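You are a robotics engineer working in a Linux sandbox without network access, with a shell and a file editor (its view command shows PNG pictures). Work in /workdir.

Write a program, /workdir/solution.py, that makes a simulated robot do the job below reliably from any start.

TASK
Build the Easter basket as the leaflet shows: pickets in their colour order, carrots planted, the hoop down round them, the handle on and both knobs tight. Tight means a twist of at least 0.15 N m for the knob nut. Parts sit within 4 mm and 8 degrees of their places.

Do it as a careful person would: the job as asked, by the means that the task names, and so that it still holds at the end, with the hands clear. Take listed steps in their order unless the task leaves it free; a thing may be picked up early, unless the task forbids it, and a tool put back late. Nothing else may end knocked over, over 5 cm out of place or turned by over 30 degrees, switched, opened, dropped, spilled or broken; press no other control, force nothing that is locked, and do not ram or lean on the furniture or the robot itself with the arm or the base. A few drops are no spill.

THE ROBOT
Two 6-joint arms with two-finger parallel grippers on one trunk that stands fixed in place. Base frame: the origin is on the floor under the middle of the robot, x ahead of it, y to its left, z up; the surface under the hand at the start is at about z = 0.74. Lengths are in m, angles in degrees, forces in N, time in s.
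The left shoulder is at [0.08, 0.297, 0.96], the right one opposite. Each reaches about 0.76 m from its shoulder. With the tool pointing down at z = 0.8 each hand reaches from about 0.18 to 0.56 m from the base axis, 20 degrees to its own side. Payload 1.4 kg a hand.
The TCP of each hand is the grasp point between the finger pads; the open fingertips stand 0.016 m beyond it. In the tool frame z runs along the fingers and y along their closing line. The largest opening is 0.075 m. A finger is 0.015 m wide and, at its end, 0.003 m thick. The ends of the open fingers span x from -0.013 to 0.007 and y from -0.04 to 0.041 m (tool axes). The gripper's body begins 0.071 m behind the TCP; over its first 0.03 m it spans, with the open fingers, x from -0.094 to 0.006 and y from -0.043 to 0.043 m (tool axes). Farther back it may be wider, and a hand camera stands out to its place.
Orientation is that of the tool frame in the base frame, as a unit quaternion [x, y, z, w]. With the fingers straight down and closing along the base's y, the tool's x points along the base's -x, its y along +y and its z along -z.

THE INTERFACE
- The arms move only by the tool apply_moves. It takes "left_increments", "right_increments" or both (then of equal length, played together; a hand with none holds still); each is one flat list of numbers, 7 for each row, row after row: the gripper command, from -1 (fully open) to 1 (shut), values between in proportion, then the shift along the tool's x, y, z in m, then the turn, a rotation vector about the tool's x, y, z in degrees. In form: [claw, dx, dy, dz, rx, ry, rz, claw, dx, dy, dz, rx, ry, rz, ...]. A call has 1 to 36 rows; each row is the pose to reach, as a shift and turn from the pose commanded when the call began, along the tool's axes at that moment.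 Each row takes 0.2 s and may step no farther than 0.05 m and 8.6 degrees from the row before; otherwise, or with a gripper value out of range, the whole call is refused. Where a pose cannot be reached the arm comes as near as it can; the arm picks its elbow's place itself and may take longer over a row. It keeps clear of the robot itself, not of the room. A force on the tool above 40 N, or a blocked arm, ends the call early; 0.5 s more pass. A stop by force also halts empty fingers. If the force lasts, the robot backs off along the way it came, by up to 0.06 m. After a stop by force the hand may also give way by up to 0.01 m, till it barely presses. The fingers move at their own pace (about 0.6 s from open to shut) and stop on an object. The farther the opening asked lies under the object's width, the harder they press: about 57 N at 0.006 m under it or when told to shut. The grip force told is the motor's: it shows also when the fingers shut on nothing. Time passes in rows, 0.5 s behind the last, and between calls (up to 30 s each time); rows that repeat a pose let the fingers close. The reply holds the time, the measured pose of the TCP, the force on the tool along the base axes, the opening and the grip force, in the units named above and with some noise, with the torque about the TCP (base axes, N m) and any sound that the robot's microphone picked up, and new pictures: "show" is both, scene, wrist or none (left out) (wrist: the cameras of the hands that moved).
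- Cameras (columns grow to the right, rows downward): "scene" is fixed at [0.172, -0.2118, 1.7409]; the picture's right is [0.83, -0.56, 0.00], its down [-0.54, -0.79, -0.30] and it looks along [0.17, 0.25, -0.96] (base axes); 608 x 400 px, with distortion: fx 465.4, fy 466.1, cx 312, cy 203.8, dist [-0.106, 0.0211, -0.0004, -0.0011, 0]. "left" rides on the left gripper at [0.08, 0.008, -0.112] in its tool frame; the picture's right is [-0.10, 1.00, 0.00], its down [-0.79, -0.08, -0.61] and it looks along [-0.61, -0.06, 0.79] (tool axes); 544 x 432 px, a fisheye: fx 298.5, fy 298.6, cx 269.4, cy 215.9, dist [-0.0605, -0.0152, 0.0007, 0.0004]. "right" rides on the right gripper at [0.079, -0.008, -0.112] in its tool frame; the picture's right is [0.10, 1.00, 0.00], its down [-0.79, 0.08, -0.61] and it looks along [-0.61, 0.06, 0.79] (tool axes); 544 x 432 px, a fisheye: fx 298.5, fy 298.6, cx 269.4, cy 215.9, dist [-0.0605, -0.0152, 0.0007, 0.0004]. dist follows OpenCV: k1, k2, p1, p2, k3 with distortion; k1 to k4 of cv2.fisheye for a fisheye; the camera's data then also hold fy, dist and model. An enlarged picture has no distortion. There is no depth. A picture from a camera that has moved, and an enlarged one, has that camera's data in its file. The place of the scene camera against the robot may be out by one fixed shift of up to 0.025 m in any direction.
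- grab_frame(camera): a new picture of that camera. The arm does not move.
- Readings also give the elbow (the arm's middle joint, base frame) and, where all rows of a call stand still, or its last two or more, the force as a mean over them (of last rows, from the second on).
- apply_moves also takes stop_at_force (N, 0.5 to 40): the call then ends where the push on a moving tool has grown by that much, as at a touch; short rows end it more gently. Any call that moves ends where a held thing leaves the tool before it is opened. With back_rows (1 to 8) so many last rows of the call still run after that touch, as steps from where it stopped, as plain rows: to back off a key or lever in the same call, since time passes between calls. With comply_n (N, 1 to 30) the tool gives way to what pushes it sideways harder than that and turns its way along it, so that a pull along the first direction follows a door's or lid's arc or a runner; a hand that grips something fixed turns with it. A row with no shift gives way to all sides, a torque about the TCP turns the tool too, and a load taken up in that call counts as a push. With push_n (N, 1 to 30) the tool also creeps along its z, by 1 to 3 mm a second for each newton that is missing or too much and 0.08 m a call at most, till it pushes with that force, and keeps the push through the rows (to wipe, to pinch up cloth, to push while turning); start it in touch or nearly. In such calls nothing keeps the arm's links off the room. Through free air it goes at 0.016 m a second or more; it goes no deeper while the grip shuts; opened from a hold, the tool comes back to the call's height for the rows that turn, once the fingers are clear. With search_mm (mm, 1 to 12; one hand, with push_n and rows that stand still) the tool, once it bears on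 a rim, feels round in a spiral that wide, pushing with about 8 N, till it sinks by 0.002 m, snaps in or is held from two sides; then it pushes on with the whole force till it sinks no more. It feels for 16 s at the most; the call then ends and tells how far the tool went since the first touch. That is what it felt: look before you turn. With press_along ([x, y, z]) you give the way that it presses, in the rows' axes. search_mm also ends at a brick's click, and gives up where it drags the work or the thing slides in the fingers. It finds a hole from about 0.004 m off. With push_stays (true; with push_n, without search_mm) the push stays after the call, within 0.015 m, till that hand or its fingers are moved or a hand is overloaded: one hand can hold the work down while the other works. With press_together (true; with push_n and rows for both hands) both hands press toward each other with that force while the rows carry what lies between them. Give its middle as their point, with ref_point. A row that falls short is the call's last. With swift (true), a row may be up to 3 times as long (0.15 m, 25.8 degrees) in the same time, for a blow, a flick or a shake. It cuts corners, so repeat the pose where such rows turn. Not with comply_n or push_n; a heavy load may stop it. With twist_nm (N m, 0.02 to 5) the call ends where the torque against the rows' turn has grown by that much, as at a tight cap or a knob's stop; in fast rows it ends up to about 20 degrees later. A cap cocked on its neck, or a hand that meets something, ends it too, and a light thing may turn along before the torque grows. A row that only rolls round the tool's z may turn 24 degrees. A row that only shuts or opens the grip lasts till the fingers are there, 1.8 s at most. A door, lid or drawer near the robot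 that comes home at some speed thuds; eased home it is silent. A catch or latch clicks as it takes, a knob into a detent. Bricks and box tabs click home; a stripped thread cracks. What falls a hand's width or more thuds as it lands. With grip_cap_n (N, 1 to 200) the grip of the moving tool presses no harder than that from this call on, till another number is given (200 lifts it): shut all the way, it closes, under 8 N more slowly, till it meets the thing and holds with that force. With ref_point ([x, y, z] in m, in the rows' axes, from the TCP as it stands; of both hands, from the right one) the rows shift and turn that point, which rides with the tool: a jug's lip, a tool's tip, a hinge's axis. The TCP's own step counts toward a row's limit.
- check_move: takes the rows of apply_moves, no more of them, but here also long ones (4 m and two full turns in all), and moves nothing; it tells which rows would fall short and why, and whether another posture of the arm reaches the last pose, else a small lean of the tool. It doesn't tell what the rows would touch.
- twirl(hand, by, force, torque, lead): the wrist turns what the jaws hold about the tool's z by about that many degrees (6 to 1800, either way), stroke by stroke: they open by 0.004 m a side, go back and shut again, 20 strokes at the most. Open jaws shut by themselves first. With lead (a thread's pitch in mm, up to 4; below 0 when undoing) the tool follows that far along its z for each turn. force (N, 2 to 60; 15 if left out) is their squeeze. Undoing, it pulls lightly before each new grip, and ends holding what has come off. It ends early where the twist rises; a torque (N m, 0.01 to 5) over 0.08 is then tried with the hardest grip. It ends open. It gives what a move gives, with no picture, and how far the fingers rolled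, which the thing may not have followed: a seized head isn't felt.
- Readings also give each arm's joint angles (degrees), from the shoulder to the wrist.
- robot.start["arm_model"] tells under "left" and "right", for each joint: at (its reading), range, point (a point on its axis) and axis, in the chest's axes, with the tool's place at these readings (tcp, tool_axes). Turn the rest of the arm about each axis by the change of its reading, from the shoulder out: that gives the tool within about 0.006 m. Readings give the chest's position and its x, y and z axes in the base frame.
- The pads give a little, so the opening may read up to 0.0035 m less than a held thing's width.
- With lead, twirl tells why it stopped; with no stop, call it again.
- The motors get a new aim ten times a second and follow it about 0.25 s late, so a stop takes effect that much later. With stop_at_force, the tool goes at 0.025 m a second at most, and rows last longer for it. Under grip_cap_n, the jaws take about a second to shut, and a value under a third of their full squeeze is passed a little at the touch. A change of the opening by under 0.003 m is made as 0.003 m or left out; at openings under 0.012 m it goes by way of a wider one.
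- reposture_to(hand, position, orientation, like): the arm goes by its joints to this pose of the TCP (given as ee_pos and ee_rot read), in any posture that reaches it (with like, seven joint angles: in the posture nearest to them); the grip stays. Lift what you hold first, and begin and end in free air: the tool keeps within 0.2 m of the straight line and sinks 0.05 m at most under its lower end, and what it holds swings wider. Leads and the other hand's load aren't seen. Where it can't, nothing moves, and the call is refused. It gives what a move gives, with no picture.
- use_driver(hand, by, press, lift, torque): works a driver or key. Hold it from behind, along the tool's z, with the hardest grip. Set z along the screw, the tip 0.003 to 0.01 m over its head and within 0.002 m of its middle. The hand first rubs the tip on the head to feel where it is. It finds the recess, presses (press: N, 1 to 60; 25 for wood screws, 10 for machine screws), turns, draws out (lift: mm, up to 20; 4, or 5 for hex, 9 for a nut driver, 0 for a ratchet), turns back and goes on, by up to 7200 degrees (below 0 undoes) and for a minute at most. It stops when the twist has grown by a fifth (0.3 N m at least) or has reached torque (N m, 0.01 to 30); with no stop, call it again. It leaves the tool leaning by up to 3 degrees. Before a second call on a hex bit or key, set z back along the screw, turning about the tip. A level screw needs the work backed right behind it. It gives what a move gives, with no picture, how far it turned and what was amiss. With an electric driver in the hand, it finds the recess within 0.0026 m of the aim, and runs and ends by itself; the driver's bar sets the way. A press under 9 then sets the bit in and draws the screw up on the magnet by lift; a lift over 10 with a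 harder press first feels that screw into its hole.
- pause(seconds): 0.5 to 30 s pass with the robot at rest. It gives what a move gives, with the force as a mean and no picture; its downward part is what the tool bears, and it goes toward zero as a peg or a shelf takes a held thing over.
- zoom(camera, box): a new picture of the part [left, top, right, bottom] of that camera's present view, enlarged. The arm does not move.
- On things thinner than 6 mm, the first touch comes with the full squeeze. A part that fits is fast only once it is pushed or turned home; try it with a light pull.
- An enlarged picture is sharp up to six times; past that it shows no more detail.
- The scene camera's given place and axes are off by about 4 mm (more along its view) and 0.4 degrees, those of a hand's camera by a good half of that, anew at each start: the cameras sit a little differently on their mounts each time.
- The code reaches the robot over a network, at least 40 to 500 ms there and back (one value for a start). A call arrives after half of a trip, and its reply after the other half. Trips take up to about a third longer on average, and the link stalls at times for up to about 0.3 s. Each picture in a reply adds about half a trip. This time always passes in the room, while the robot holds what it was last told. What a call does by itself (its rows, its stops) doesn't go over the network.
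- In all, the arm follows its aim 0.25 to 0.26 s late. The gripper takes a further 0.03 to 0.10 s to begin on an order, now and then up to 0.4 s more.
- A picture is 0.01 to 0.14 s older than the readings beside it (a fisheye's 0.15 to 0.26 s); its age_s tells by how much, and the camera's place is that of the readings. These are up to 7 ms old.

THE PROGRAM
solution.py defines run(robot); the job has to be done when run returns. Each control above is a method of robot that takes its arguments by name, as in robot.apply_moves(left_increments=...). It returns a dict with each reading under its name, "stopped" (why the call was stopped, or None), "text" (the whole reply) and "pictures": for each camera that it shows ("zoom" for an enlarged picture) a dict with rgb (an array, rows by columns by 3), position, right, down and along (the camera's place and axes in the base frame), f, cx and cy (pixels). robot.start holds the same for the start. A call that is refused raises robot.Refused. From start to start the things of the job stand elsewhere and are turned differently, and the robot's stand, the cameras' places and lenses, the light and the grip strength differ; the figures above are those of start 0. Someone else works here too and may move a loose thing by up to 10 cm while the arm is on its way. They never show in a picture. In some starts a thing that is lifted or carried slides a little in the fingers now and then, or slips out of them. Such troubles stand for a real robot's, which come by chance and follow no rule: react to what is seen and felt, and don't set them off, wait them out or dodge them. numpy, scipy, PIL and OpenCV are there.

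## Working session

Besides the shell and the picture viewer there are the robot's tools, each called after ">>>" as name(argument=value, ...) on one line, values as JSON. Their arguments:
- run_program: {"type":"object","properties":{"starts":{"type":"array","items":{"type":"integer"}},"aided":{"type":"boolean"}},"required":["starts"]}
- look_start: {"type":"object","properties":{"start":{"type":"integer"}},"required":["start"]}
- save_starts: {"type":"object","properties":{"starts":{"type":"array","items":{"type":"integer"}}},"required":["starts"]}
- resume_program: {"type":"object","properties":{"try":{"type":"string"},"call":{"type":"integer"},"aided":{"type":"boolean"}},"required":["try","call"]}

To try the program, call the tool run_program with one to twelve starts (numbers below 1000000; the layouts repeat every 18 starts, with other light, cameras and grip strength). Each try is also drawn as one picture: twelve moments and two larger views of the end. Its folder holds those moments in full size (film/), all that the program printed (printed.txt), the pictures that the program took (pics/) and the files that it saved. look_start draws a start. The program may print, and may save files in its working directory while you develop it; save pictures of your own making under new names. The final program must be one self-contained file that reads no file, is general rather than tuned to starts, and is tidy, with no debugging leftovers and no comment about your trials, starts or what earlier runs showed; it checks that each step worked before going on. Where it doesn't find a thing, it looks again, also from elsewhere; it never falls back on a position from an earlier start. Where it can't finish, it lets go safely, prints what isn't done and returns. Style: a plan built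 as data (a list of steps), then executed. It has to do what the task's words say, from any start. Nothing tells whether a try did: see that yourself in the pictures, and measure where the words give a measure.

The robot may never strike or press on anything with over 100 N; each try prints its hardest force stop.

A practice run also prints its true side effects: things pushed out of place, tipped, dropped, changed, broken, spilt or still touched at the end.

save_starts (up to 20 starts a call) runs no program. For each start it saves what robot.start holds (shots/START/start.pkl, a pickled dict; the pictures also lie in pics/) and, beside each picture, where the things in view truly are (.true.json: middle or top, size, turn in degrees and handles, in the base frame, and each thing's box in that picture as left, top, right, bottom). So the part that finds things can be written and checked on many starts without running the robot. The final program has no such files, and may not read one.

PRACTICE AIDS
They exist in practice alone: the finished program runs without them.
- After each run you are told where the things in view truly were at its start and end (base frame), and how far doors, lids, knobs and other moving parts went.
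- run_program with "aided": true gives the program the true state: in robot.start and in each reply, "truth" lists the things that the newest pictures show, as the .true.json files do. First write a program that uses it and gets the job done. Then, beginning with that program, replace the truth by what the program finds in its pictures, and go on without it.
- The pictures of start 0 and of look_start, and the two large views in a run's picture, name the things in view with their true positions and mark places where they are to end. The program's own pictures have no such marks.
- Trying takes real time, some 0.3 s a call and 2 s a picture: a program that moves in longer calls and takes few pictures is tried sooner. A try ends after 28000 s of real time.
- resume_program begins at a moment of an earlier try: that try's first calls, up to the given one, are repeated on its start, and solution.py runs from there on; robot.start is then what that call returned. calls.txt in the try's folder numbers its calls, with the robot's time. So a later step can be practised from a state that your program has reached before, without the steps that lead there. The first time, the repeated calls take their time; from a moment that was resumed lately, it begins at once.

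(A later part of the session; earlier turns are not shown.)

```bash
cd /workdir && cat src/h_plan.py && cat src/k_build.py
```

```text
# ---------------------------------------------------------------- choosing hands, grasps and stops on the way

Miss = collections.namedtuple("Miss", "x y height lean turn")


class Seat:
    """A pose in a host (None: the room) to which a thing is lowered.

    `levels` are the heights above it (mm) at which the thing passes an edge, `release` the one at which it is let go,
    `marks` the points of the thing that must meet their holes or posts, `over_post` whether they meet posts,
    `spin` the degrees by which the thing is then turned clockwise, and `lift` how high above all edges it comes.
    """

    def __init__(self, host, at, levels=(), release=0.0, marks=((0, 0, 0),), over_post=False, spin=0, kind=None, lift=16):
        self.host, self.at, self.levels, self.release = host, at, levels, release
        self.marks, self.over_post, self.spin, self.kind = np.array(marks, float), over_post, spin, kind
        self.lift, self.hover = lift, max(levels, default=0) + lift
        self.leeway, self.failures = 3.3 if host and not release else 6.5, 0

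    def pose(self):
        return self.host.pose() @ self.at if self.host else self.at

    def miss(self, thing):
        """How far the thing is off, in mm and degrees."""
        off = inverse(self.pose()) @ thing.pose()
        turned = wrapped(yaw_of(off), 360 / len(thing.kind.variants)) * (not thing.kind.round)
        return Miss(*off[:3, 3] / MM, lean_of(off), turned)

    def righted(self, thing):
        """The pose of a thing that leans in here, were it stood upright on its foot."""
        off = inverse(self.pose()) @ thing.pose()
        return self.pose() @ shift(*off[:3, 3]) @ about("z", yaw_of(off))

    def has(self, thing):
        """Whether the thing sits here. Only a carrot has the play to tip so far that its middle is out of place."""
        miss, off = self.miss(thing), np.linalg.norm(thing.middle() - carry(self.pose(), thing.shape.middle))
        upright = off < 4 * MM and miss.lean < 7.5 if thing.name == "carrot" else np.hypot(miss.lean, miss.turn) < 10
        return thing.seat is self and np.linalg.norm(miss[:3]) < 3.5 and upright

    def next_aim(self, blocked):
        """The offset (x, y, turn) at which the thing will likeliest go in, given those at which it did not."""
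        def near(a, b):
            d = (a[:, None] - b)[..., None]
            x, y, _ = self.marks.T * DEG
            return np.hypot(d[..., 0, :] - d[..., 2, :] * y, d[..., 1, :] + d[..., 2, :] * x).max(-1) < 0.6

        if not blocked:
            return np.zeros(3)
        offsets = np.random.default_rng(0).normal(size=(900, 3)) * (1, 1, 0.4 * (len(self.marks) > 1))
        offsets *= 0.6 + 0.04 * len(blocked)
        return offsets[np.argmax(near(offsets, offsets) @ 0.25 ** near(offsets, np.array(blocked)).sum(1))]


@functools.lru_cache(maxsize=None)
def hand_corners(opening):
    """The points of the hand that may be its lowest, one to a column."""
    fingers = [(x, opening / 2 + y, z) for x, y, z in ((6, 2.8, 16), (-3, 2.8, 16), (-21, 5, -4))]
    body = [(-96, 43, -47), (6, 43, -60), (104, 24, -114), (-82, 27, -205)]
    return np.array([(x * MM, y * side * MM, z * MM, 1) for side in (-1, 1) for x, y, z in fingers + body]).T


def reach_costs(hand, seats, grasps, variants, margin=2.5, floor=TABLE - 0.5 * MM):
    """How ill each grasp suits the arm at each seat, in each of the thing's equal turns; infinite if not at all."""
    poses = np.array([at_mm(z=seat.release) @ seat.pose() for seat in seats])
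    tools = poses[:, None, None] @ (variants @ np.array([g.at for g in grasps])[:, None])
    above = np.array([at_mm(z=seat.hover - seat.release) for seat in seats])[:, None, None] @ tools
    behind = tools @ np.array([at_mm(z=-g.approach) for g in grasps])[:, None]
    slack = np.min([hand.slack(t) for t in (tools, above, behind)], 0)
    cost = np.array([g.cost for g in grasps])[:, None] + (2.5, 6) @ np.exp(-np.maximum(slack, 0)[..., None, :] / ((6,), (2.5,)))
    lowest = (tools[..., 2, :] @ np.array([hand_corners(g.open) for g in grasps])).min(-1)
    cost = np.where((slack > margin) & (lowest > floor), cost, np.inf)
    for k, seat in enumerate(seats):
        if seat.spin:
            cost[k] = np.max([np.roll(cost[k], n, -1) for n in range(seat.spin * len(variants) // 360 + 1)], 0)
    return cost


def narrowness(room_of, cloud, place, seat, grasp, variant):
    """How ill the nearness of the cloud suits a hand that comes to a thing at a place, turns it there and goes."""
    tool = place @ variant @ grasp.at
    room = room_of(open_hand(round(grasp.width)), tool, cloud, 10 * MM, floor=-1)
    for near in (tool, tool @ at_mm(z=-grasp.approach / 2), tool @ at_mm(z=-grasp.approach),
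                 *(at_mm(z=h) @ tool for h in np.arange(seat.hover - seat.release, 0, -20)),
                 *(place @ about("z", -a) @ variant @ grasp.at for a in range(seat.spin, 0, -15))):
        room = min(room, room_of(open_hand(round(grasp.open)), near, cloud, 10 * MM, floor=-1))
        if room < 1.5 * MM:
            return np.inf
    return 5 * (1 - room / (10 * MM)) ** 2


def crowding(cell, hand, thing, seat, grasp, variant, cloud):
    """How ill a grasp suits the surroundings of a seat: how near it comes to them, and how much they hide."""
    place = at_mm(z=seat.release) @ seat.pose()
    riders = [carry(place @ inverse(thing.pose()) @ t.pose(), t.shape.skin) for t in cell.riders(thing)]
    cost = narrowness(hand.room, np.vstack([cloud, *riders]), place, seat, grasp, variant)
    if cost == np.inf:
        return cost
    camera = at_mm(z=8) @ place @ variant @ grasp.at @ cell.mounts[hand.name]
    screens = [screen for screen in cell.screens(camera, thing) if not screen[2]]
    outline = Outline(cell.lenses[hand.name], thing.shape, inverse(camera) @ at_mm(z=8) @ place, screens, 1)
    return cost + 6 * max(0.85 - outline.count / max(outline.whole, 1), 0)


@functools.lru_cache(maxsize=None)
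def open_hand(opening):
    return Body([(hand_shape(opening), np.eye(4))])


def plan_moves(cell, thing, goal, stops=(), hooks=()):
    """The cheapest way to get a thing to its goal: its cost, and (seat, hand, grasp, variant) for each take and put."""
    hands, laden = list(cell.hands.values()), bool(cell.riders(thing))
    grasps = hooks or [grasp for grasp in thing.kind.grasps if not (laden and grasp.rough)]
    variants = thing.kind.variants[:1 if laden or hooks else None]
    seats = [Seat(None, thing.pose(), [thing.depth()], lift=goal.lift), goal, *stops]
    costs = np.stack([reach_costs(hand, seats, grasps, variants) for hand in hands], 1)
    if thing.parent in hands:
        grasps.append(copy.copy(thing.parent.grasp))
        grasps[-1].at, grasps[-1].cost = inverse(thing.at), 0.0
        held = [reach_costs(hand, seats, grasps[-1:], variants, 0 if hand is thing.parent else np.inf, TABLE - 4 * MM)
                for hand in hands]
        costs = np.concatenate([costs, np.stack(held, 1)], 2)
        costs[0] = np.inf
        costs[0, hands.index(thing.parent), -1, 0] = 0
        costs[1, :, -1] += 5 * thing.parent.failures
    costs[1] += np.array([3.0 * bool(g.rough and goal.host) for g in grasps])[:, None]
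    costs[2:] += np.array([2.0 * bool(seat.kind) + 5 * seat.failures for seat in stops]).reshape(-1, 1, 1, 1)
    checked, cloud = costs == 0, cell.hindrances(thing)
    for distrust in np.linspace(0.2, 20, 2500):
        hoped = costs + distrust * ~checked
        best = hoped.min(-1).reshape(len(seats), -1)
        to_go = np.where(np.arange(len(seats)) == 1, 0, np.inf)
        for _ in range(4):
            holding = (best + to_go[:, None]).min(0)
            to_go[2:] = (best[2:] + holding).min(1) + 7
        total, here, moves = (best[0] + holding).min(), 0, []
        if not np.isfinite(total):
            break
        while here != 1 and len(moves) < 10:
            way = (best[here] + holding).argmin()
            there = (best[:, way] + to_go).argmin()
            moves += [(s, *divmod(way, len(grasps))) for s in (here, there)]
            here = there
        moves = [(*move, hoped[move].argmin()) for move in moves]
        if all(checked[move] for move in moves):
            return total, [(seats[s], hands[h], grasps[g], variants[v]) for s, h, g, v in moves]
        for s, h, g, v in {move for move in moves if not checked[move]}:
            costs[s, h, g, v] += crowding(cell, hands[h], thing, seats[s], grasps[g], variants[v], cloud)
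            checked[s, h, g, v] = True
    return np.inf, []


def plan_touch(cell, thing, grasps, spin=0):
    """The best way to work on a thing that stays in its seat: the cost, the hand, the grasp and the variant."""
    hands, variants, cloud = list(cell.hands.values()), thing.kind.variants, cell.scenery(thing)
    seat, best = Seat(thing.seat.host, thing.seat.at, spin=spin), (np.inf, None, None, None)
    seats = [seat] if spin else [seat, Seat(None, thing.leaning(grasps[0].at[2, 3]), lift=0)]
    costs = np.array([reach_costs(hand, seats, grasps, variants).max(0) for hand in hands])
    for h, g, v in zip(*np.unravel_index(np.argsort(costs, None), costs.shape)):
        if costs[h, g, v] < best[0]:
            cost = costs[h, g, v] + crowding(cell, hands[h], thing, seat, grasps[g], variants[v], cloud)
            if cost < best[0] and not spin:
                cost += narrowness(hands[h].room, cloud, thing.leaning(grasps[g].at[2, 3]), seat, grasps[g], variants[v])
            best = min(best, (cost, hands[h], grasps[g], variants[v]), key=lambda way: way[0])
    return best


def table_room(cell, without):
    """For each cell of AREA, how far it is from all things but one, and from unknown table."""
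    def filled(points):
        image = np.zeros(AREA.shape[:2], np.uint8)
        return cv2.fillConvexPoly(image, cv2.convexHull(np.stack(cell_of(points)[::-1], -1).astype(np.int32)), 1)

    free = cv2.dilate(filled(cell.ground), np.ones((9, 9), np.uint8))
    for thing in cell.things:
        if thing.found and thing.parent is None and thing not in (without, cell.trunk, cell.backdrop):
            free[filled(thing.corners()) > 0] = 0
    return cv2.distanceTransform(free, cv2.DIST_L2, 5) * GRID


def resting_places(room, kind, rest, stride, turns):
    """Poses all over the table in which a thing could rest, and the room that each leaves round it."""
    footprint = np.unique(np.rint(carry(rest, kind.shape.skin)[:, :2] / (2 * GRID)), axis=0) * 2 * GRID
    spots = AREA[::stride, ::stride][room[::stride, ::stride] > 0]
    poses = [lying(x, y, yaw) @ rest for yaw in turns for x, y in spots]
    left = [room[cell_of(spots[:, None] + footprint @ about("z", yaw)[:2, :2].T)].min(1) for yaw in turns]
    return np.array(poses), np.concatenate(left)


# ---------------------------------------------------------------- the plan

Step = collections.namedtuple("Step", "title parts seat action finish fetch prepare last_move",
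                              defaults=("place", None, None, None, False))
PATIENCE, BOTHER = 12, 1.5
SUNK, INTO_HOLE = PLATE - HOLE_DEPTH, {"levels": [HOLE_DEPTH]}
OVER_POSTS = {"marks": [(-POST_X, 0, 0), (POST_X, 0, 0)], "over_post": True}
NUT_SEAT = POST_TOP + HANDLE_FOOT

PLAN = [
    Step("far row of pickets", [(f"{c} picket", (x, ROW_Y, SUNK)) for c, x in zip(COLOURS[::-1], SLOT_X)], INTO_HOLE),
    Step("outer carrots", [("carrot", (x, 0, SUNK)) for x in HOLE_X[::2]], INTO_HOLE, finish="stand_up"),
    Step("middle carrot", [("carrot", (HOLE_X[1], 0, SUNK))], INTO_HOLE, finish="stand_up"),
    Step("near row of pickets", [(f"{c} picket", (x, -ROW_Y, SUNK)) for c, x in zip(COLOURS, SLOT_X)], INTO_HOLE),
    Step("hoop", [("hoop", (0, 0, SHOULDER))], {"levels": [STUD_TOP - SHOULDER, POST_TOP - SHOULDER], "release": 27.0, **OVER_POSTS},
         prepare="straighten_pickets"),
    Step("handle", [("handle", (0, 0, POST_TOP))], {"levels": [STUD_TOP - POST_TOP], **OVER_POSTS},
         fetch="draw_out", prepare="straighten_carrots", last_move=True),
    Step("knobs", [("knob nut", (x, 0, NUT_SEAT)) for x in (-POST_X, POST_X)],
         {"levels": [STUD_TOP - NUT_SEAT], "release": 6.0, "over_post": True, "spin": 75}, "screw_on", "tighten"),
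]


class Builder(Handler):
    """Works through the plan."""

    def __init__(self, robot, plan):
        super().__init__(robot)
        self.plan, self.fitted, self.tables, self.ready_for, self.troubles = plan, {}, {}, None, 0
        self.seats = [[Seat(self.base, at_mm(*at), kind=self.cell.kinds[kind], **step.seat) for kind, at in step.parts]
                      for step in plan]
        self.goals = sum(self.seats, [])

    def spare(self, goal):
        return [t for t in self.cell.things if t.kind is goal.kind and t not in self.fitted.values()]

    def handicaps(self, goal):
        """The better grasps for a goal, and how narrow each is there once the rest of that step is done."""
        if goal not in self.tables:
            k = next(k for k, goals in enumerate(self.seats) if goal in goals)
            others = [carry(other.at, other.kind.shape.skin) for other in sum(self.seats[:k + 1], []) if other is not goal]
            cloud, place = np.vstack([self.base.shape.skin, *others]), at_mm(z=goal.release) @ goal.at
            grasps = [g for g in goal.kind.grasps if g.cost < 1.6 and not g.rough][::2 if goal.spin else 1]
            variants = goal.kind.variants[::3 if goal.spin else 1]
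            table = np.array([[narrowness(Body.clearance, cloud, place, goal, g, v) for v in variants] for g in grasps])
            table = table if goal.kind.round else np.minimum(table, 2)
            usable = np.isfinite(table).any(0)
            self.tables[goal] = grasps, variants[usable], table[:, usable]
        return self.tables[goal]

    def awkwardness(self, poses, goals):
        """How ill the base at each of these poses would suit the worst of these goals."""
        worst = np.zeros(len(poses))
        for goal in goals:
            if goal not in self.fitted:
                grasps, variants, table = self.handicaps(goal)
                now = [Seat(None, t.pose()) for t in self.spare(goal)]
                then = [Seat(None, at @ goal.at, goal.levels, goal.release, spin=2 * goal.spin) for at in poses]
                costs = []
                for hand in self.hands:
                    taking = reach_costs(hand, now, grasps, goal.kind.variants).min((0, 2))
                    taking = np.minimum(taking, 5 if self.spare(goal)[0] in self.loose else 9) - [g.cost for g in grasps]
                    costs.append((taking + (reach_costs(hand, then, grasps, variants) + table).min(2)).min(1))
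                worst = np.maximum(worst, np.min(costs, 0))
        return worst

    def rehearse(self, at, steps):
        """By how much the rest of these steps would be harder than easy, were the base at that pose."""
        trial = copy.deepcopy(self, {id(x): x for x in (self.cell.robot, self.tables, *self.cell.kinds.values())})
        trial.base.put(None, at, SEATED)
        excess = 0.0
        for k in steps:
            while trial.todo(k):
                cost, goal, thing = trial.next_part(trial.todo(k))
                trial.settle(thing, goal)
                trial.fitted[goal], excess = thing, excess + np.clip(cost - 3, 0, 30)
        return excess

    def station(self, k):
        """The pose in which the base suits step k best, with an eye to the later steps and to the bother of moving it."""
        base, steps = self.base, range(k, len(self.plan) if self.plan[k].last_move else k + 1)

        def rough_costs(poses):
            costs = np.minimum(self.awkwardness(poses, sum(self.seats[k:steps.stop], [])), 20)
            order = np.argsort(costs)[:250]
            later = [np.minimum(self.awkwardness(poses[order], goals), 7) for goals in self.seats[steps.stop:]]
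            return order, costs[order] + 0.6 * sum(later)

        stays = base.pose() @ base.kind.variants[:1 if self.cell.riders(base) else 2]
        options = [(cost + self.rehearse(stays[i], steps), stays[i]) for i, cost in zip(*rough_costs(stays)) if not base.parent]
        poses, room = resting_places(table_room(self.cell, base), base.kind, np.eye(4), 3, range(0, 360, 15))
        poses, room, tried = poses[room > 8 * MM], room[room > 8 * MM], []
        order, costs = rough_costs(poses) if len(poses) else ([], 0)
        for cost, i in sorted(zip(costs + 4 * np.exp(-room[order] / (12 * MM)) + BOTHER, order)):
            best = min((option[0] for option in options), default=np.inf)
            if cost < best and len(tried) < 10 and all(abs(gap(at, poses[i]) * (1, 1, 0, 0, 0, 0.1)).max() > 0.02 for at in tried):
                cost += plan_moves(self.cell, base, Seat(None, poses[i]))[0]
                if cost < best:
                    tried.append(poses[i])
                    options.append((cost + self.rehearse(poses[i], steps), poses[i]))
        if not options:
            raise Trouble("no room for the base")
        return min(options, key=lambda option: option[0])[1]

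    def set_up(self, k):
        """Put the base where it suits step k."""
        seat = Seat(None, self.station(k))
        if np.abs(seat.miss(self.base)).max() > 0.1:
            self.bring(self.base, seat, self.place)
            if self.fitted:
                self.inspect()
        if self.base.pose()[:3, 0] @ seat.at[:3, 0] < 0:
            self.base.turn_round()
        self.ready_for = k

    def todo(self, k):
        return [goal for goal in self.seats[k] if goal not in self.fitted]

    def next_part(self, goals):
        """The cost, the goal and the part: what is begun first, else the farthest goal, so that no neighbour hides it."""
        pairs = [(goal, thing) for goal in goals for thing in self.spare(goal)]
        pairs = ([(goal, thing) for goal, thing in pairs if thing.parent in self.hands and not self.occupant(goal)]
                 or [(goal, thing) for goal, thing in pairs if thing.seat is goal]
                 or [(goal, thing) for goal, thing in pairs if thing.seat in self.goals] or pairs)
        last = max((goal for goal, _ in pairs), key=lambda g: np.linalg.norm(g.pose()[:3, 3] - SHOULDER_AT["left"]))
        return min(((self.moves_for(thing, goal)[0], goal, thing) for goal, thing in pairs if goal is last), key=lambda part: part[0])

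    def pinned(self, goal):
        """Whether the part in this goal is shut in by a knob nut or the handle; for a carrot's sake the handle may come off."""
        above = [other for other in self.goals if other.at[2, 3] > max(goal.at[2, 3], SHOULDER * MM) and self.occupant(other)]
        return any(other.spin or goal.kind.name != "carrot" or self.troubles > 2 for other in above)

    def settled(self, goal):
        """Whether a doubt of the part in this goal is to be let pass: it is shut in, or was found there time and again."""
        return self.pinned(goal) or self.fitted[goal].false_alarms > (5 if goal.kind.name == "carrot" else 2)

    def take_stock(self):
        """After trouble: notice what has left the fingers, and find whatever has got away."""
        for hand in self.hands:
            thing = hand.held()
            if thing and not hand.holds(hand.grasp):
                thing.found, thing.fallen = False, True
                thing.put(None, thing.pose(), np.zeros((6, 6)))
                self.let_go(hand, hand.grasp)
            elif thing and not thing.found:
                self.feel_for(hand, thing)
        for goal, thing in self.fitted.items():
            if self.settled(goal) and not (thing.found and goal.has(thing)):
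                self.settle(thing, goal)
                thing.found, thing.false_alarms = True, thing.false_alarms + 1
        for thing in self.loose + self.pickets + self.carrots:
            if not thing.found:
                self.locate(thing)
        planted = all(carrot.seat in self.goals and carrot.seat.has(carrot) for carrot in self.carrots)
        self.fitted = {goal: thing for goal, thing in self.fitted.items() if goal.has(thing) and (planted or thing.name != "handle")}

    def clear_away(self, goals=()):
        """Put aside the parts that are in a hand or astray in the basket, unless these goals can use them."""
        held = [hand.held() for hand in self.hands if hand.held() not in (None, self.base)]
        strays = [t for t in self.cell.things if t.seat in self.goals and t not in self.fitted.values()
                  and (t.kind is not t.seat.kind or t.seat.over_post and not t.seat.spin)]
        for thing in held + strays:
            if not any(goal.kind is thing.kind and self.occupant(goal) in (None, thing) for goal in goals):
                self.bring(thing, self.spare_place(thing), self.place)

    def can_take(self, thing):
        return bool(plan_moves(self.cell, thing, Seat(None, thing.pose(), [thing.depth()]))[1])

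    def dig_out(self, thing):
        """Put aside a thing that has fallen onto others, or else the nearest part that may be keeping the fingers from it."""
        def distance(part):
            return cKDTree(carry(thing.pose(), thing.shape.skin)).query(carry(part.pose(), part.shape.skin))[0].min()

        fast = [t for t in self.cell.things if t.seat and (t.seat.spin or self.pinned(t.seat))] + [self.base] * thing.askew
        parts = [t for t in self.cell.things if t.kind.grasps and t not in fast]
        held = [hand.held() for hand in self.hands if hand.held()]
        for part in held + sorted((t for t in parts if distance(t) < 0.04), key=distance):
            if part in held or self.can_take(part):
                return self.bring(part, self.spare_place(part), self.place)
        raise Trouble(f"the {thing.name} lies where it cannot be taken")

    def draw_out(self, handle):
        """Close to the robot's trunk there is no room for the open fingers."""
        for _ in range(4):
            cramped = not handle.parent and lean_of(handle.pose()) < 10 and handle.middle()[0] < 0.26
            if not (cramped and plan_moves(self.cell, handle, Seat(None, handle.pose()))[0] > 4 and self.swing_out(handle)):
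                break

    def straighten_pickets(self):
        """A picket that leans outward in its slot would catch the hoop."""
        for picket in self.pickets:
            picket.loosen(SWAY)
        self.inspect()
        for picket in self.pickets * 2:
            if self.overhang(picket) > 2.5:
                self.clear_away()
                self.straighten(picket)

    def straighten_carrots(self):
        """Under the handle they will be out of reach."""
        for _ in range(2):
            if not any(hand.held() for hand in self.hands) and sum(self.stand_up(c, c.seat) for c in self.carrots):
                self.inspect()

    def advance(self, k):
        """Fit one more part of step k."""
        step = self.plan[k]
        self.clear_away(self.todo(k))
        if step.fetch:
            getattr(self, step.fetch)(self.spare(self.todo(k)[0])[0])
        mending = all(map(self.occupant, self.todo(k))) and self.troubles < 3 and not self.base.parent
        if self.ready_for != k and not mending and not any(hand.held() not in (None, self.base) for hand in self.hands):
            self.set_up(k)
        if step.prepare:
            getattr(self, step.prepare)()
        cost, goal, thing = self.next_part(self.todo(k))
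        if cost == np.inf and thing.parent in self.hands:
            self.bring(thing, self.spare_place(thing), self.place)
            raise Trouble(f"the {thing.name} cannot be brought with the base as it stands")
        if not (goal.has(thing) or step.finish and thing.seat is goal):
            if cost == np.inf and thing.fallen and not self.can_take(thing):
                return self.dig_out(thing)
            if cost == np.inf and thing.seat is goal:
                raise Lost(thing)
            self.bring(thing, goal, getattr(self, step.action))
        if step.finish:
            getattr(self, step.finish)(thing, goal)
        if not goal.has(thing):
            raise Trouble(f"the {thing.name} does not sit right")
        self.fitted[goal] = thing

    def inspect(self):
        """Look the basket over from both sides, and doubt each part that no view confirms."""
        verdicts = {thing: [] for thing in reversed(self.fitted.values())}
        for carrot in set(self.carrots) & set(verdicts):
            carrot.loosen(carrot.unrest() * np.repeat((0, 1), 3))
        for other in sorted(self.hands, key=lambda hand: -np.linalg.norm(hand.pose()[:3, 3] - self.base.middle())):
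            hand = self.call_witness(other, carry(self.base.pose(), [(0, 0, 0.19)]))
            if hand:
                self.look(hand, self.base)
                view = self.cell.view(hand.name, self.base.corners())
                for thing, seen in verdicts.items():
                    seen.append(self.cell.measure(view, thing))
        for goal, thing in self.fitted.items():
            if (False in verdicts[thing] and True not in verdicts[thing] or not goal.has(thing)) and not self.settled(goal):
                raise Lost(thing)

    def undone(self):
        return [k for k in range(len(self.plan)) if self.todo(k)]

    def work(self):
        """Do the steps in their order, each checked before the next, trying again after trouble."""
        checked, record = 0, 0
        while self.troubles < PATIENCE and checked < len(self.plan):
            try:
                if not self.cell.backdrop.found:
                    self.survey()
                self.take_stock()
                k = min(self.undone(), default=len(self.plan))
                unchecked, checked = checked < k, min(checked, k)
                askew = [thing for thing in self.cell.things if thing.askew]
                if askew:
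                    self.dig_out(max(askew, key=lambda thing: thing.middle()[2]))
                elif unchecked:
                    self.inspect()
                    checked = k
                else:
                    self.advance(k)
                if len(self.fitted) > record:
                    self.troubles, record = 0, len(self.fitted)
            except Trouble as trouble:
                self.troubles, self.ready_for = self.troubles + 1, None
                print(f"Trying again: {trouble}.")

    def stand_back(self):
        """Put down what is held, and take the hands away."""
        for hand in self.hands:
            thing = hand.held()
            with contextlib.suppress(Trouble):
                if thing:
                    self.bring(thing, self.spare_place(thing), self.place)
            with contextlib.suppress(Trouble):
                if hand.held():
                    hand.glide(shift(z=TABLE - thing.corners()[:, 2].min()) @ hand.pose(), stop_at_force=8)
            with contextlib.suppress(Trouble):
                if hand.held():
                    thing.put(None, thing.pose(), SEATED)
                    self.let_go(hand, hand.grasp)
                hand.park()
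```

```bash
cd /workdir && cat src/j_hands.py
```

```text
LIGHT_PRESS, FIRM_PRESS = 10.0, 22.0
SWAY = doubt(0, (3, 0, 0))
TIGHT_TWIST, JOINT_DRAG, TWIST_PER_DEGREE = 0.15, 0.1, 0.01
TIGHT_READING = 1.35 * TIGHT_TWIST + JOINT_DRAG


class Handler(Finder):
    """Takes things and puts them into their seats."""

    def approach(self, hand, thing, grasp, variant, by_seat=False):
        """Bring the open fingers round a thing, looking on the way; they are turned as it is, or else as its seat is."""
        def tool(back):
            return (thing.leaning(grasp.at[2, 3]) if by_seat else thing.pose()) @ variant @ grasp.at @ at_mm(z=-back)

        self.partner(hand).park()
        hand.travel(tool(grasp.approach), grasp.open)
        self.look(hand, thing.parent, thing)
        if np.linalg.norm(gap(tool(0), hand.pose())[:2]) > 3 * MM:
            hand.glide(tool(grasp.approach), free=True)
            self.look(hand, thing.parent, thing)
        hand.glide(tool(18), 4 * MM, free=True)
        self.look_closely(hand, thing.parent, thing)
        if thing.askew and hand.room(hand.body(), tool(0), self.cell.hindrances(thing), floor=TABLE - 3 * MM) < 0:
            raise Trouble(f"the {thing.name} lies otherwise than it seemed")
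        hand.glide(tool(0), 4 * MM)

    def look_closely(self, hand, host, thing):
        self.look(hand, host, thing, marks=thing.corners() if thing.shape.size < SMALL else None)

    def pinch(self, hand, thing, grasp, variant):
        """Shut the fingers on a thing."""
        self.look_closely(hand, thing.parent, thing)
        tool = thing.pose() @ variant @ grasp.at
        if np.linalg.norm(gap(tool, hand.pose())[:3] * (1, 1, 0.6)) > 1.2 * MM:
            hand.glide(tool, 2 * MM)
        hand.grip(grasp.shut)
        if not hand.holds(grasp):
            raise Trouble(f"the fingers missed the {thing.name}")

    def take(self, hand, thing, grasp, variant):
        try:
            self.approach(hand, thing, grasp, variant)
            self.pinch(hand, thing, grasp, variant)
        except Trouble:
            grasp.cost += 0.7 * thing.found
            self.withdraw(hand, grasp)
            raise
        self.hold(hand, thing, grasp, variant)

    def hold(self, hand, thing, grasp, variant):
        """The fingers have closed and centred the thing between them; lift it clear."""
        depth, host, seat = thing.depth(), thing.parent, thing.seat
        off = gap(variant @ grasp.at, inverse(thing.pose()) @ hand.pose()) * (1, 0, 1, 0, 1, 0) * (not grasp.rough)
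        at = inverse(nudged(grasp.at if thing.kind.round else variant @ grasp.at, off))
        thing.put(hand, at, doubt_at(at, (1, 0.2, 1 + grasp.rough), grasp.wobble))
        hand.grasp, hand.failures, thing.fallen = grasp, 0, False
        if seat:
            self.jostle(host)
            if seat.miss(thing).lean > 1.2 and not thing.kind.round:
                hand.glide(seat.righted(thing) @ inverse(thing.at), 2 * MM)
        start = hand.pose()
        clear, extra = at_mm(z=depth + 14) @ start, 0.0
        if slack_of(hand.reading_for(clear)) < -1:
            clear = hand.raised(start, (depth + 14) * MM)
        for _ in range(3):
            hand.glide(shift(z=extra) @ clear, 3 * MM)
            missing = clear[2, 3] - hand.pose()[2, 3]
            if missing < 7 * MM:
                break
            extra += missing
        if seat and self.cell.seems_lifted(self.wide_view(hand), seat, clear[2, 3] - start[2, 3]):
            hand.glide(start, 3 * MM)
            self.settle(thing, seat)
            self.jostle(host, 5)
            self.let_go(hand, grasp)
            raise Trouble(f"the {thing.name} sticks in the {host.name}")
        self.look_closely(hand, host, thing)

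    def feel_for(self, hand, thing):
        """A thing is still in the fingers, but not as it was: measure it there anew."""
        self.rise(hand)
        view, before = self.wide_view(hand), thing.at
        for wider in (4, 16):
            thing.put(hand, before, thing.unrest() * wider + doubt(1, 2))
            if self.cell.measure(view, thing):
                break
        else:
            thing.put(hand, before, thing.unrest())
        thing.found = True

    @staticmethod
    def jostle(thing, millimetres=0.7):
        """A touch may have shifted what the thing stands on."""
        while thing.parent:
            thing = thing.parent
        thing.loosen(doubt_at(pose(thing.at[:3, :3]), (millimetres, millimetres, 0), (0, 0, 0.6 * millimetres)))

    def let_go(self, hand, grasp):
        """Open, first just enough for a soft thing to come to rest, and draw the fingers back the way they came."""
        hand.ease()
        if hand.opening < grasp.slack:
            hand.grip(grasp.slack)
        hand.grip(grasp.open)
        hand.glide(hand.raised(hand.pose() @ at_mm(z=-grasp.approach), 0), 5 * MM)

    def withdraw(self, hand, grasp):
        """Let go, if the fingers are round anything at all."""
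        if hand.room(hand.body(), hand.pose(), self.cell.cloud(hand)) < 12 * MM or hand.opening < grasp.open:
            self.let_go(hand, grasp)

    def lower(self, hand, thing, seat, variant):
        """Bring a held thing over its seat and down past every edge on the way."""
        def tool(height, aim=(0, 0, 0)):
            return at_mm(z=height) @ seat.pose() @ at_mm(*aim[:2]) @ about("z", aim[2]) @ variant @ inverse(thing.at)

        def marks(level):
            around = block((-25, 25), (-25, 25), (-12 - 70 * seat.over_post, 25))
            return carry(at_mm(z=level) @ seat.pose(), (seat.marks[:, None] + around).reshape(-1, 3) * MM)

        def watch(level):
            for onlooker in filter(None, (witness, hand)):
                self.look(onlooker, seat.host, thing, marks=marks(level))

        self.partner(hand).park()
        hand.travel(tool(seat.hover))
        self.look(hand, seat.host, thing)
        witness = seat.host and self.call_witness(hand, carry(at_mm(z=seat.levels[-1]) @ seat.pose(), seat.marks * MM),
                                                  tool(seat.release - 6))
        for level in seat.levels:
            blocked, drift = [], np.zeros(3)
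            while len(blocked) < 21:
                aim, anew = seat.next_aim(blocked), len(blocked) % 3 == 0 or len(blocked) == 1
                hand.glide(tool(level + (13 if anew else 8), aim - drift), 3 * MM)
                if anew:
                    watch(level)
                hand.glide(tool(level - 8, aim - drift), 4 * MM)
                self.jostle(seat.host)
                if seat.spin:
                    watch(level)
                miss = seat.miss(thing)
                if miss.height < max(level - 3.5, seat.release + 1.5):
                    break
                blocked.append(np.array([miss.x, miss.y, miss.turn]))
                drift += np.clip(blocked[-1] - aim, -1, 1) * (0.4, 0.4, 0.4 * (len(seat.marks) > 1))
                thing.loosen(thing.unrest() / 100)
            else:
                hand.glide(tool(seat.hover), 3 * MM)
                raise Trouble(f"the {thing.name} does not go down")
        for push in (3, 4, 6):
            if not seat.spin:
                hand.glide(tool(seat.release - push * (seat.release == 0)), 2 * MM)
            if seat.miss(thing).height < seat.release + max(seat.leeway, push):
                return
            thing.loosen(thing.unrest() / 10)
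            watch(seat.release)
        hand.glide(tool(seat.hover), 3 * MM)
        raise Trouble(f"the {thing.name} stops short of its seat")

    def place(self, hand, thing, seat, variant):
        self.lower(hand, thing, seat, variant)
        if seat.host:
            self.settle(thing, seat, variant)
        else:
            miss = seat.at @ variant @ inverse(thing.pose())
            at = spun(seat.at @ variant, seat.at[:3, 3], yaw_of(miss))
            at[:2, 3] = thing.pose()[:2, 3]
            thing.put(None, at, doubt_at(pose(at[:3, :3]), (5, 5, 0.2), (0.05, 0.05, 3)))
        self.let_go(hand, hand.grasp)
        self.look(hand, seat.host, thing)
        if seat.host and not seat.has(thing):
            raise Lost(thing)

    def screw_on(self, hand, nut, seat, variant):
        """Set a nut on its stud and give it a first turn."""
        self.lower(hand, nut, seat, variant)
        self.settle(nut, seat, at_mm(z=seat.release))
        try:
            self.partner(hand).park()
            self.stroke(hand, nut, seat.spin)
        finally:
            self.let_go(hand, hand.grasp)

    def stroke(self, hand, nut, degrees):
        """Turn a gripped nut, pressing down so that the basket stays put. Returns the turn made and the twist felt."""
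        start, done, twist = hand.pose(), 0.0, 0.0
        axis = carry(start, carry(inverse(start), nut.middle()) * (1, 0, 1))
        while done < degrees and twist < TIGHT_READING:
            free = (nut.seat.miss(nut).height - 1.5) / PITCH * 360
            step = min(degrees - done, max(free, np.clip((TIGHT_READING - twist) / TWIST_PER_DEGREE, 4, 20)))
            angles = np.r_[np.linspace(done, done + step, int(step / 7) + 2)[1:], [done + step] * 2]
            hand.sweep([spun(start, axis, a) for a in angles], press=LIGHT_PRESS if free >= step else FIRM_PRESS)
            done, twist = done + step, hand.moment[2]
            nut.at = nut.at @ at_mm(z=-step / 360 * PITCH)
        nut.loosen(doubt((0, 0, 0.15), 0))
        self.jostle(nut, 2.5)
        return done, twist

    def way_to_turn(self, nut):
        """The hand, grasp, variant and stroke for a nut; from steeply above if it can be, since a slanting wrist presses less."""
        for grasps in ([grasp for grasp in nut.kind.grasps if grasp.cost <= 1], nut.kind.grasps):
            ways = [(*plan_touch(self.cell, nut, grasps, spin), spin) for spin in (165, 135, 105, 75, 45)]
            cost, *way = min(ways, key=lambda way: way[0] + 700 / way[-1])
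            if cost < np.inf:
                return way
        raise Trouble("no way to turn the knob nut")

    def tighten(self, nut, seat):
        """Screw a nut down stroke by stroke, till it resists with the twist that is asked for."""
        hand, grasp, variant, spin = self.way_to_turn(nut)
        try:
            self.approach(hand, nut, grasp, variant)
            for _ in range(int(9 * 360 / spin)):
                self.pinch(hand, nut, grasp, variant)
                done, twist = self.stroke(hand, nut, spin)
                if twist >= TIGHT_READING:
                    return
                hand.ease()
                hand.grip(grasp.open)
                self.look_closely(hand, seat.host, nut)
                hand.sweep([nut.pose() @ about("z", -a) @ variant @ grasp.at for a in np.r_[np.arange(done - 15, 0, -15), 0, 0]], swift=True)
            raise Trouble("the knob nut does not get tight")
        finally:
            self.withdraw(hand, grasp)

    def overhang(self, picket):
        """How far (mm) the tip of a planted picket may lie outward of upright."""
        place, spread = self.cell.belief.expect(self.base, picket)
        tip = at_mm(z=PICKET_LENGTH)
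        sideways = seen_from(tip)[1]
        return (abs((place @ tip)[1, 3]) + 2 * np.sqrt(sideways @ spread @ sideways)) / MM - ROW_Y

    def straighten(self, thing):
        """Set a planted thing upright: a carrot by a light pinch, a picket by a push with the outer one of the open fingers."""
        seat, soft = thing.seat, thing in self.carrots
        _, hand, grasp, variant = plan_touch(self.cell, thing, CARROT_TOP_GRASPS if soft else [g for g in thing.kind.grasps if not g.rough])
        if hand:
            inward = at_mm(y=-np.sign(seat.at[1, 3]) * ((grasp.open - grasp.width) / 2 + 0.5))
            try:
                self.approach(hand, thing, grasp, variant, by_seat=True)
                for _ in range(1 + 2 * soft):
                    with contextlib.suppress(Stopped):
                        if soft:
                            hand.grip(grasp.shut)
                        hand.glide(seat.pose() @ inward @ variant @ grasp.at, 1.5 * MM)
                        break
            finally:
                self.withdraw(hand, grasp)
            self.settle(thing, seat)
            thing.loosen(SWAY)
            self.look_closely(hand, seat.host, thing)

    def stand_up(self, carrot, seat):
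        """Straighten a carrot that has tipped in its hole; returns whether it had."""
        tipped = seat.miss(carrot).lean > 3.5 or not seat.has(carrot)
        if tipped:
            self.straighten(carrot)
        return tipped

    def swing_out(self, handle):
        """Hook the foot of the handle that is nearer to the robot, and swing it outward. Returns whether there was room."""
        now, room = handle.pose(), table_room(self.cell, handle)
        end, side = np.where(now[0, :2] > 0, -1, 1)
        for angle in (24, 18, 12):
            goal = Seat(None, spun(now, carry(now, (-end * POST_X * MM, 0, 0)), end * side * angle), lift=0)
            leading = carry(goal.at, np.linspace((0, -side * 9, 0), (end * 92, -side * 9, 0), 8) * MM)
            moves = room[cell_of(leading)].min() > 6 * MM and plan_moves(self.cell, handle, goal, hooks=handle_hooks(end, side))[1]
            if moves:
                _, hand, hook, variant = moves[0]
                try:
                    self.approach(hand, handle, hook, variant)
                    hand.glide(goal.at @ hook.at @ at_mm(z=3), 4 * MM)
                    handle.put(None, goal.at, 2 * handle.unrest())
                finally:
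                    self.withdraw(hand, hook)
                self.look(hand, handle)
                return True
        return False

    def stops(self, thing, goal, margin=18 * MM, count=60):
        """Where the thing might be put down on its way, to be taken anew."""
        seats = [seat for seat in self.free_seats(thing) if seat is not goal and seat is not thing.seat]
        room, rng = table_room(self.cell, thing), np.random.default_rng(0)
        for rest in thing.kind.rests[thing in self.pickets + self.carrots:]:
            poses, left = resting_places(room, thing.kind, rest, 5, range(0, 360, 30))
            seats += [Seat(None, at) for at in rng.permutation(poses[left > margin])[:count]]
        return seats

    def spare_place(self, thing):
        """Where a thing can be put aside: in its rack, or else nearby on the table, and clear of what has fallen."""
        def drawback(seat):
            fallen = [t for t in self.cell.things if t.fallen and t is not thing]
            apart = [np.linalg.norm((seat.pose()[:3, 3] - t.middle())[:2]) for t in [thing] + fallen]
            return apart[0] - bool(seat.host) + 2 * (seat in self.goals) + 40 * max(0.1 - min(apart[1:], default=1), 0)

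        for margin, count in ((18 * MM, 60), (6 * MM, 300)):
            for seat in sorted(self.stops(thing, None, margin, count), key=drawback):
                if plan_moves(self.cell, thing, seat)[1]:
                    return seat
        raise Trouble(f"no room for the {thing.name}")

    def moves_for(self, thing, goal):
        cost, moves = plan_moves(self.cell, thing, goal)
        if cost < 12 + 2 * (thing.parent in self.hands) or moves and thing is self.base:
            return cost, moves
        return plan_moves(self.cell, thing, goal, self.stops(thing, goal))

    def bring(self, thing, goal, finish):
        """Take the thing and carry it to its goal, by way of stops if need be; `finish` puts it there."""
        for _ in range(8):
            moves = self.moves_for(thing, goal)[1]
            if not moves:
                raise Trouble(f"no way to bring the {thing.name}")
            seat, hand, grasp, variant = moves[thing.parent in self.hands]
            if thing.parent is not hand:
                self.take(hand, thing, grasp, variant)
            elif seat is goal:
                hand.failures += 1
                return finish(hand, thing, seat, variant)
            else:
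                seat.failures += 1
                self.place(hand, thing, seat, variant)
                seat.failures -= 1
        raise Trouble(f"the {thing.name} does not get to its place")
```

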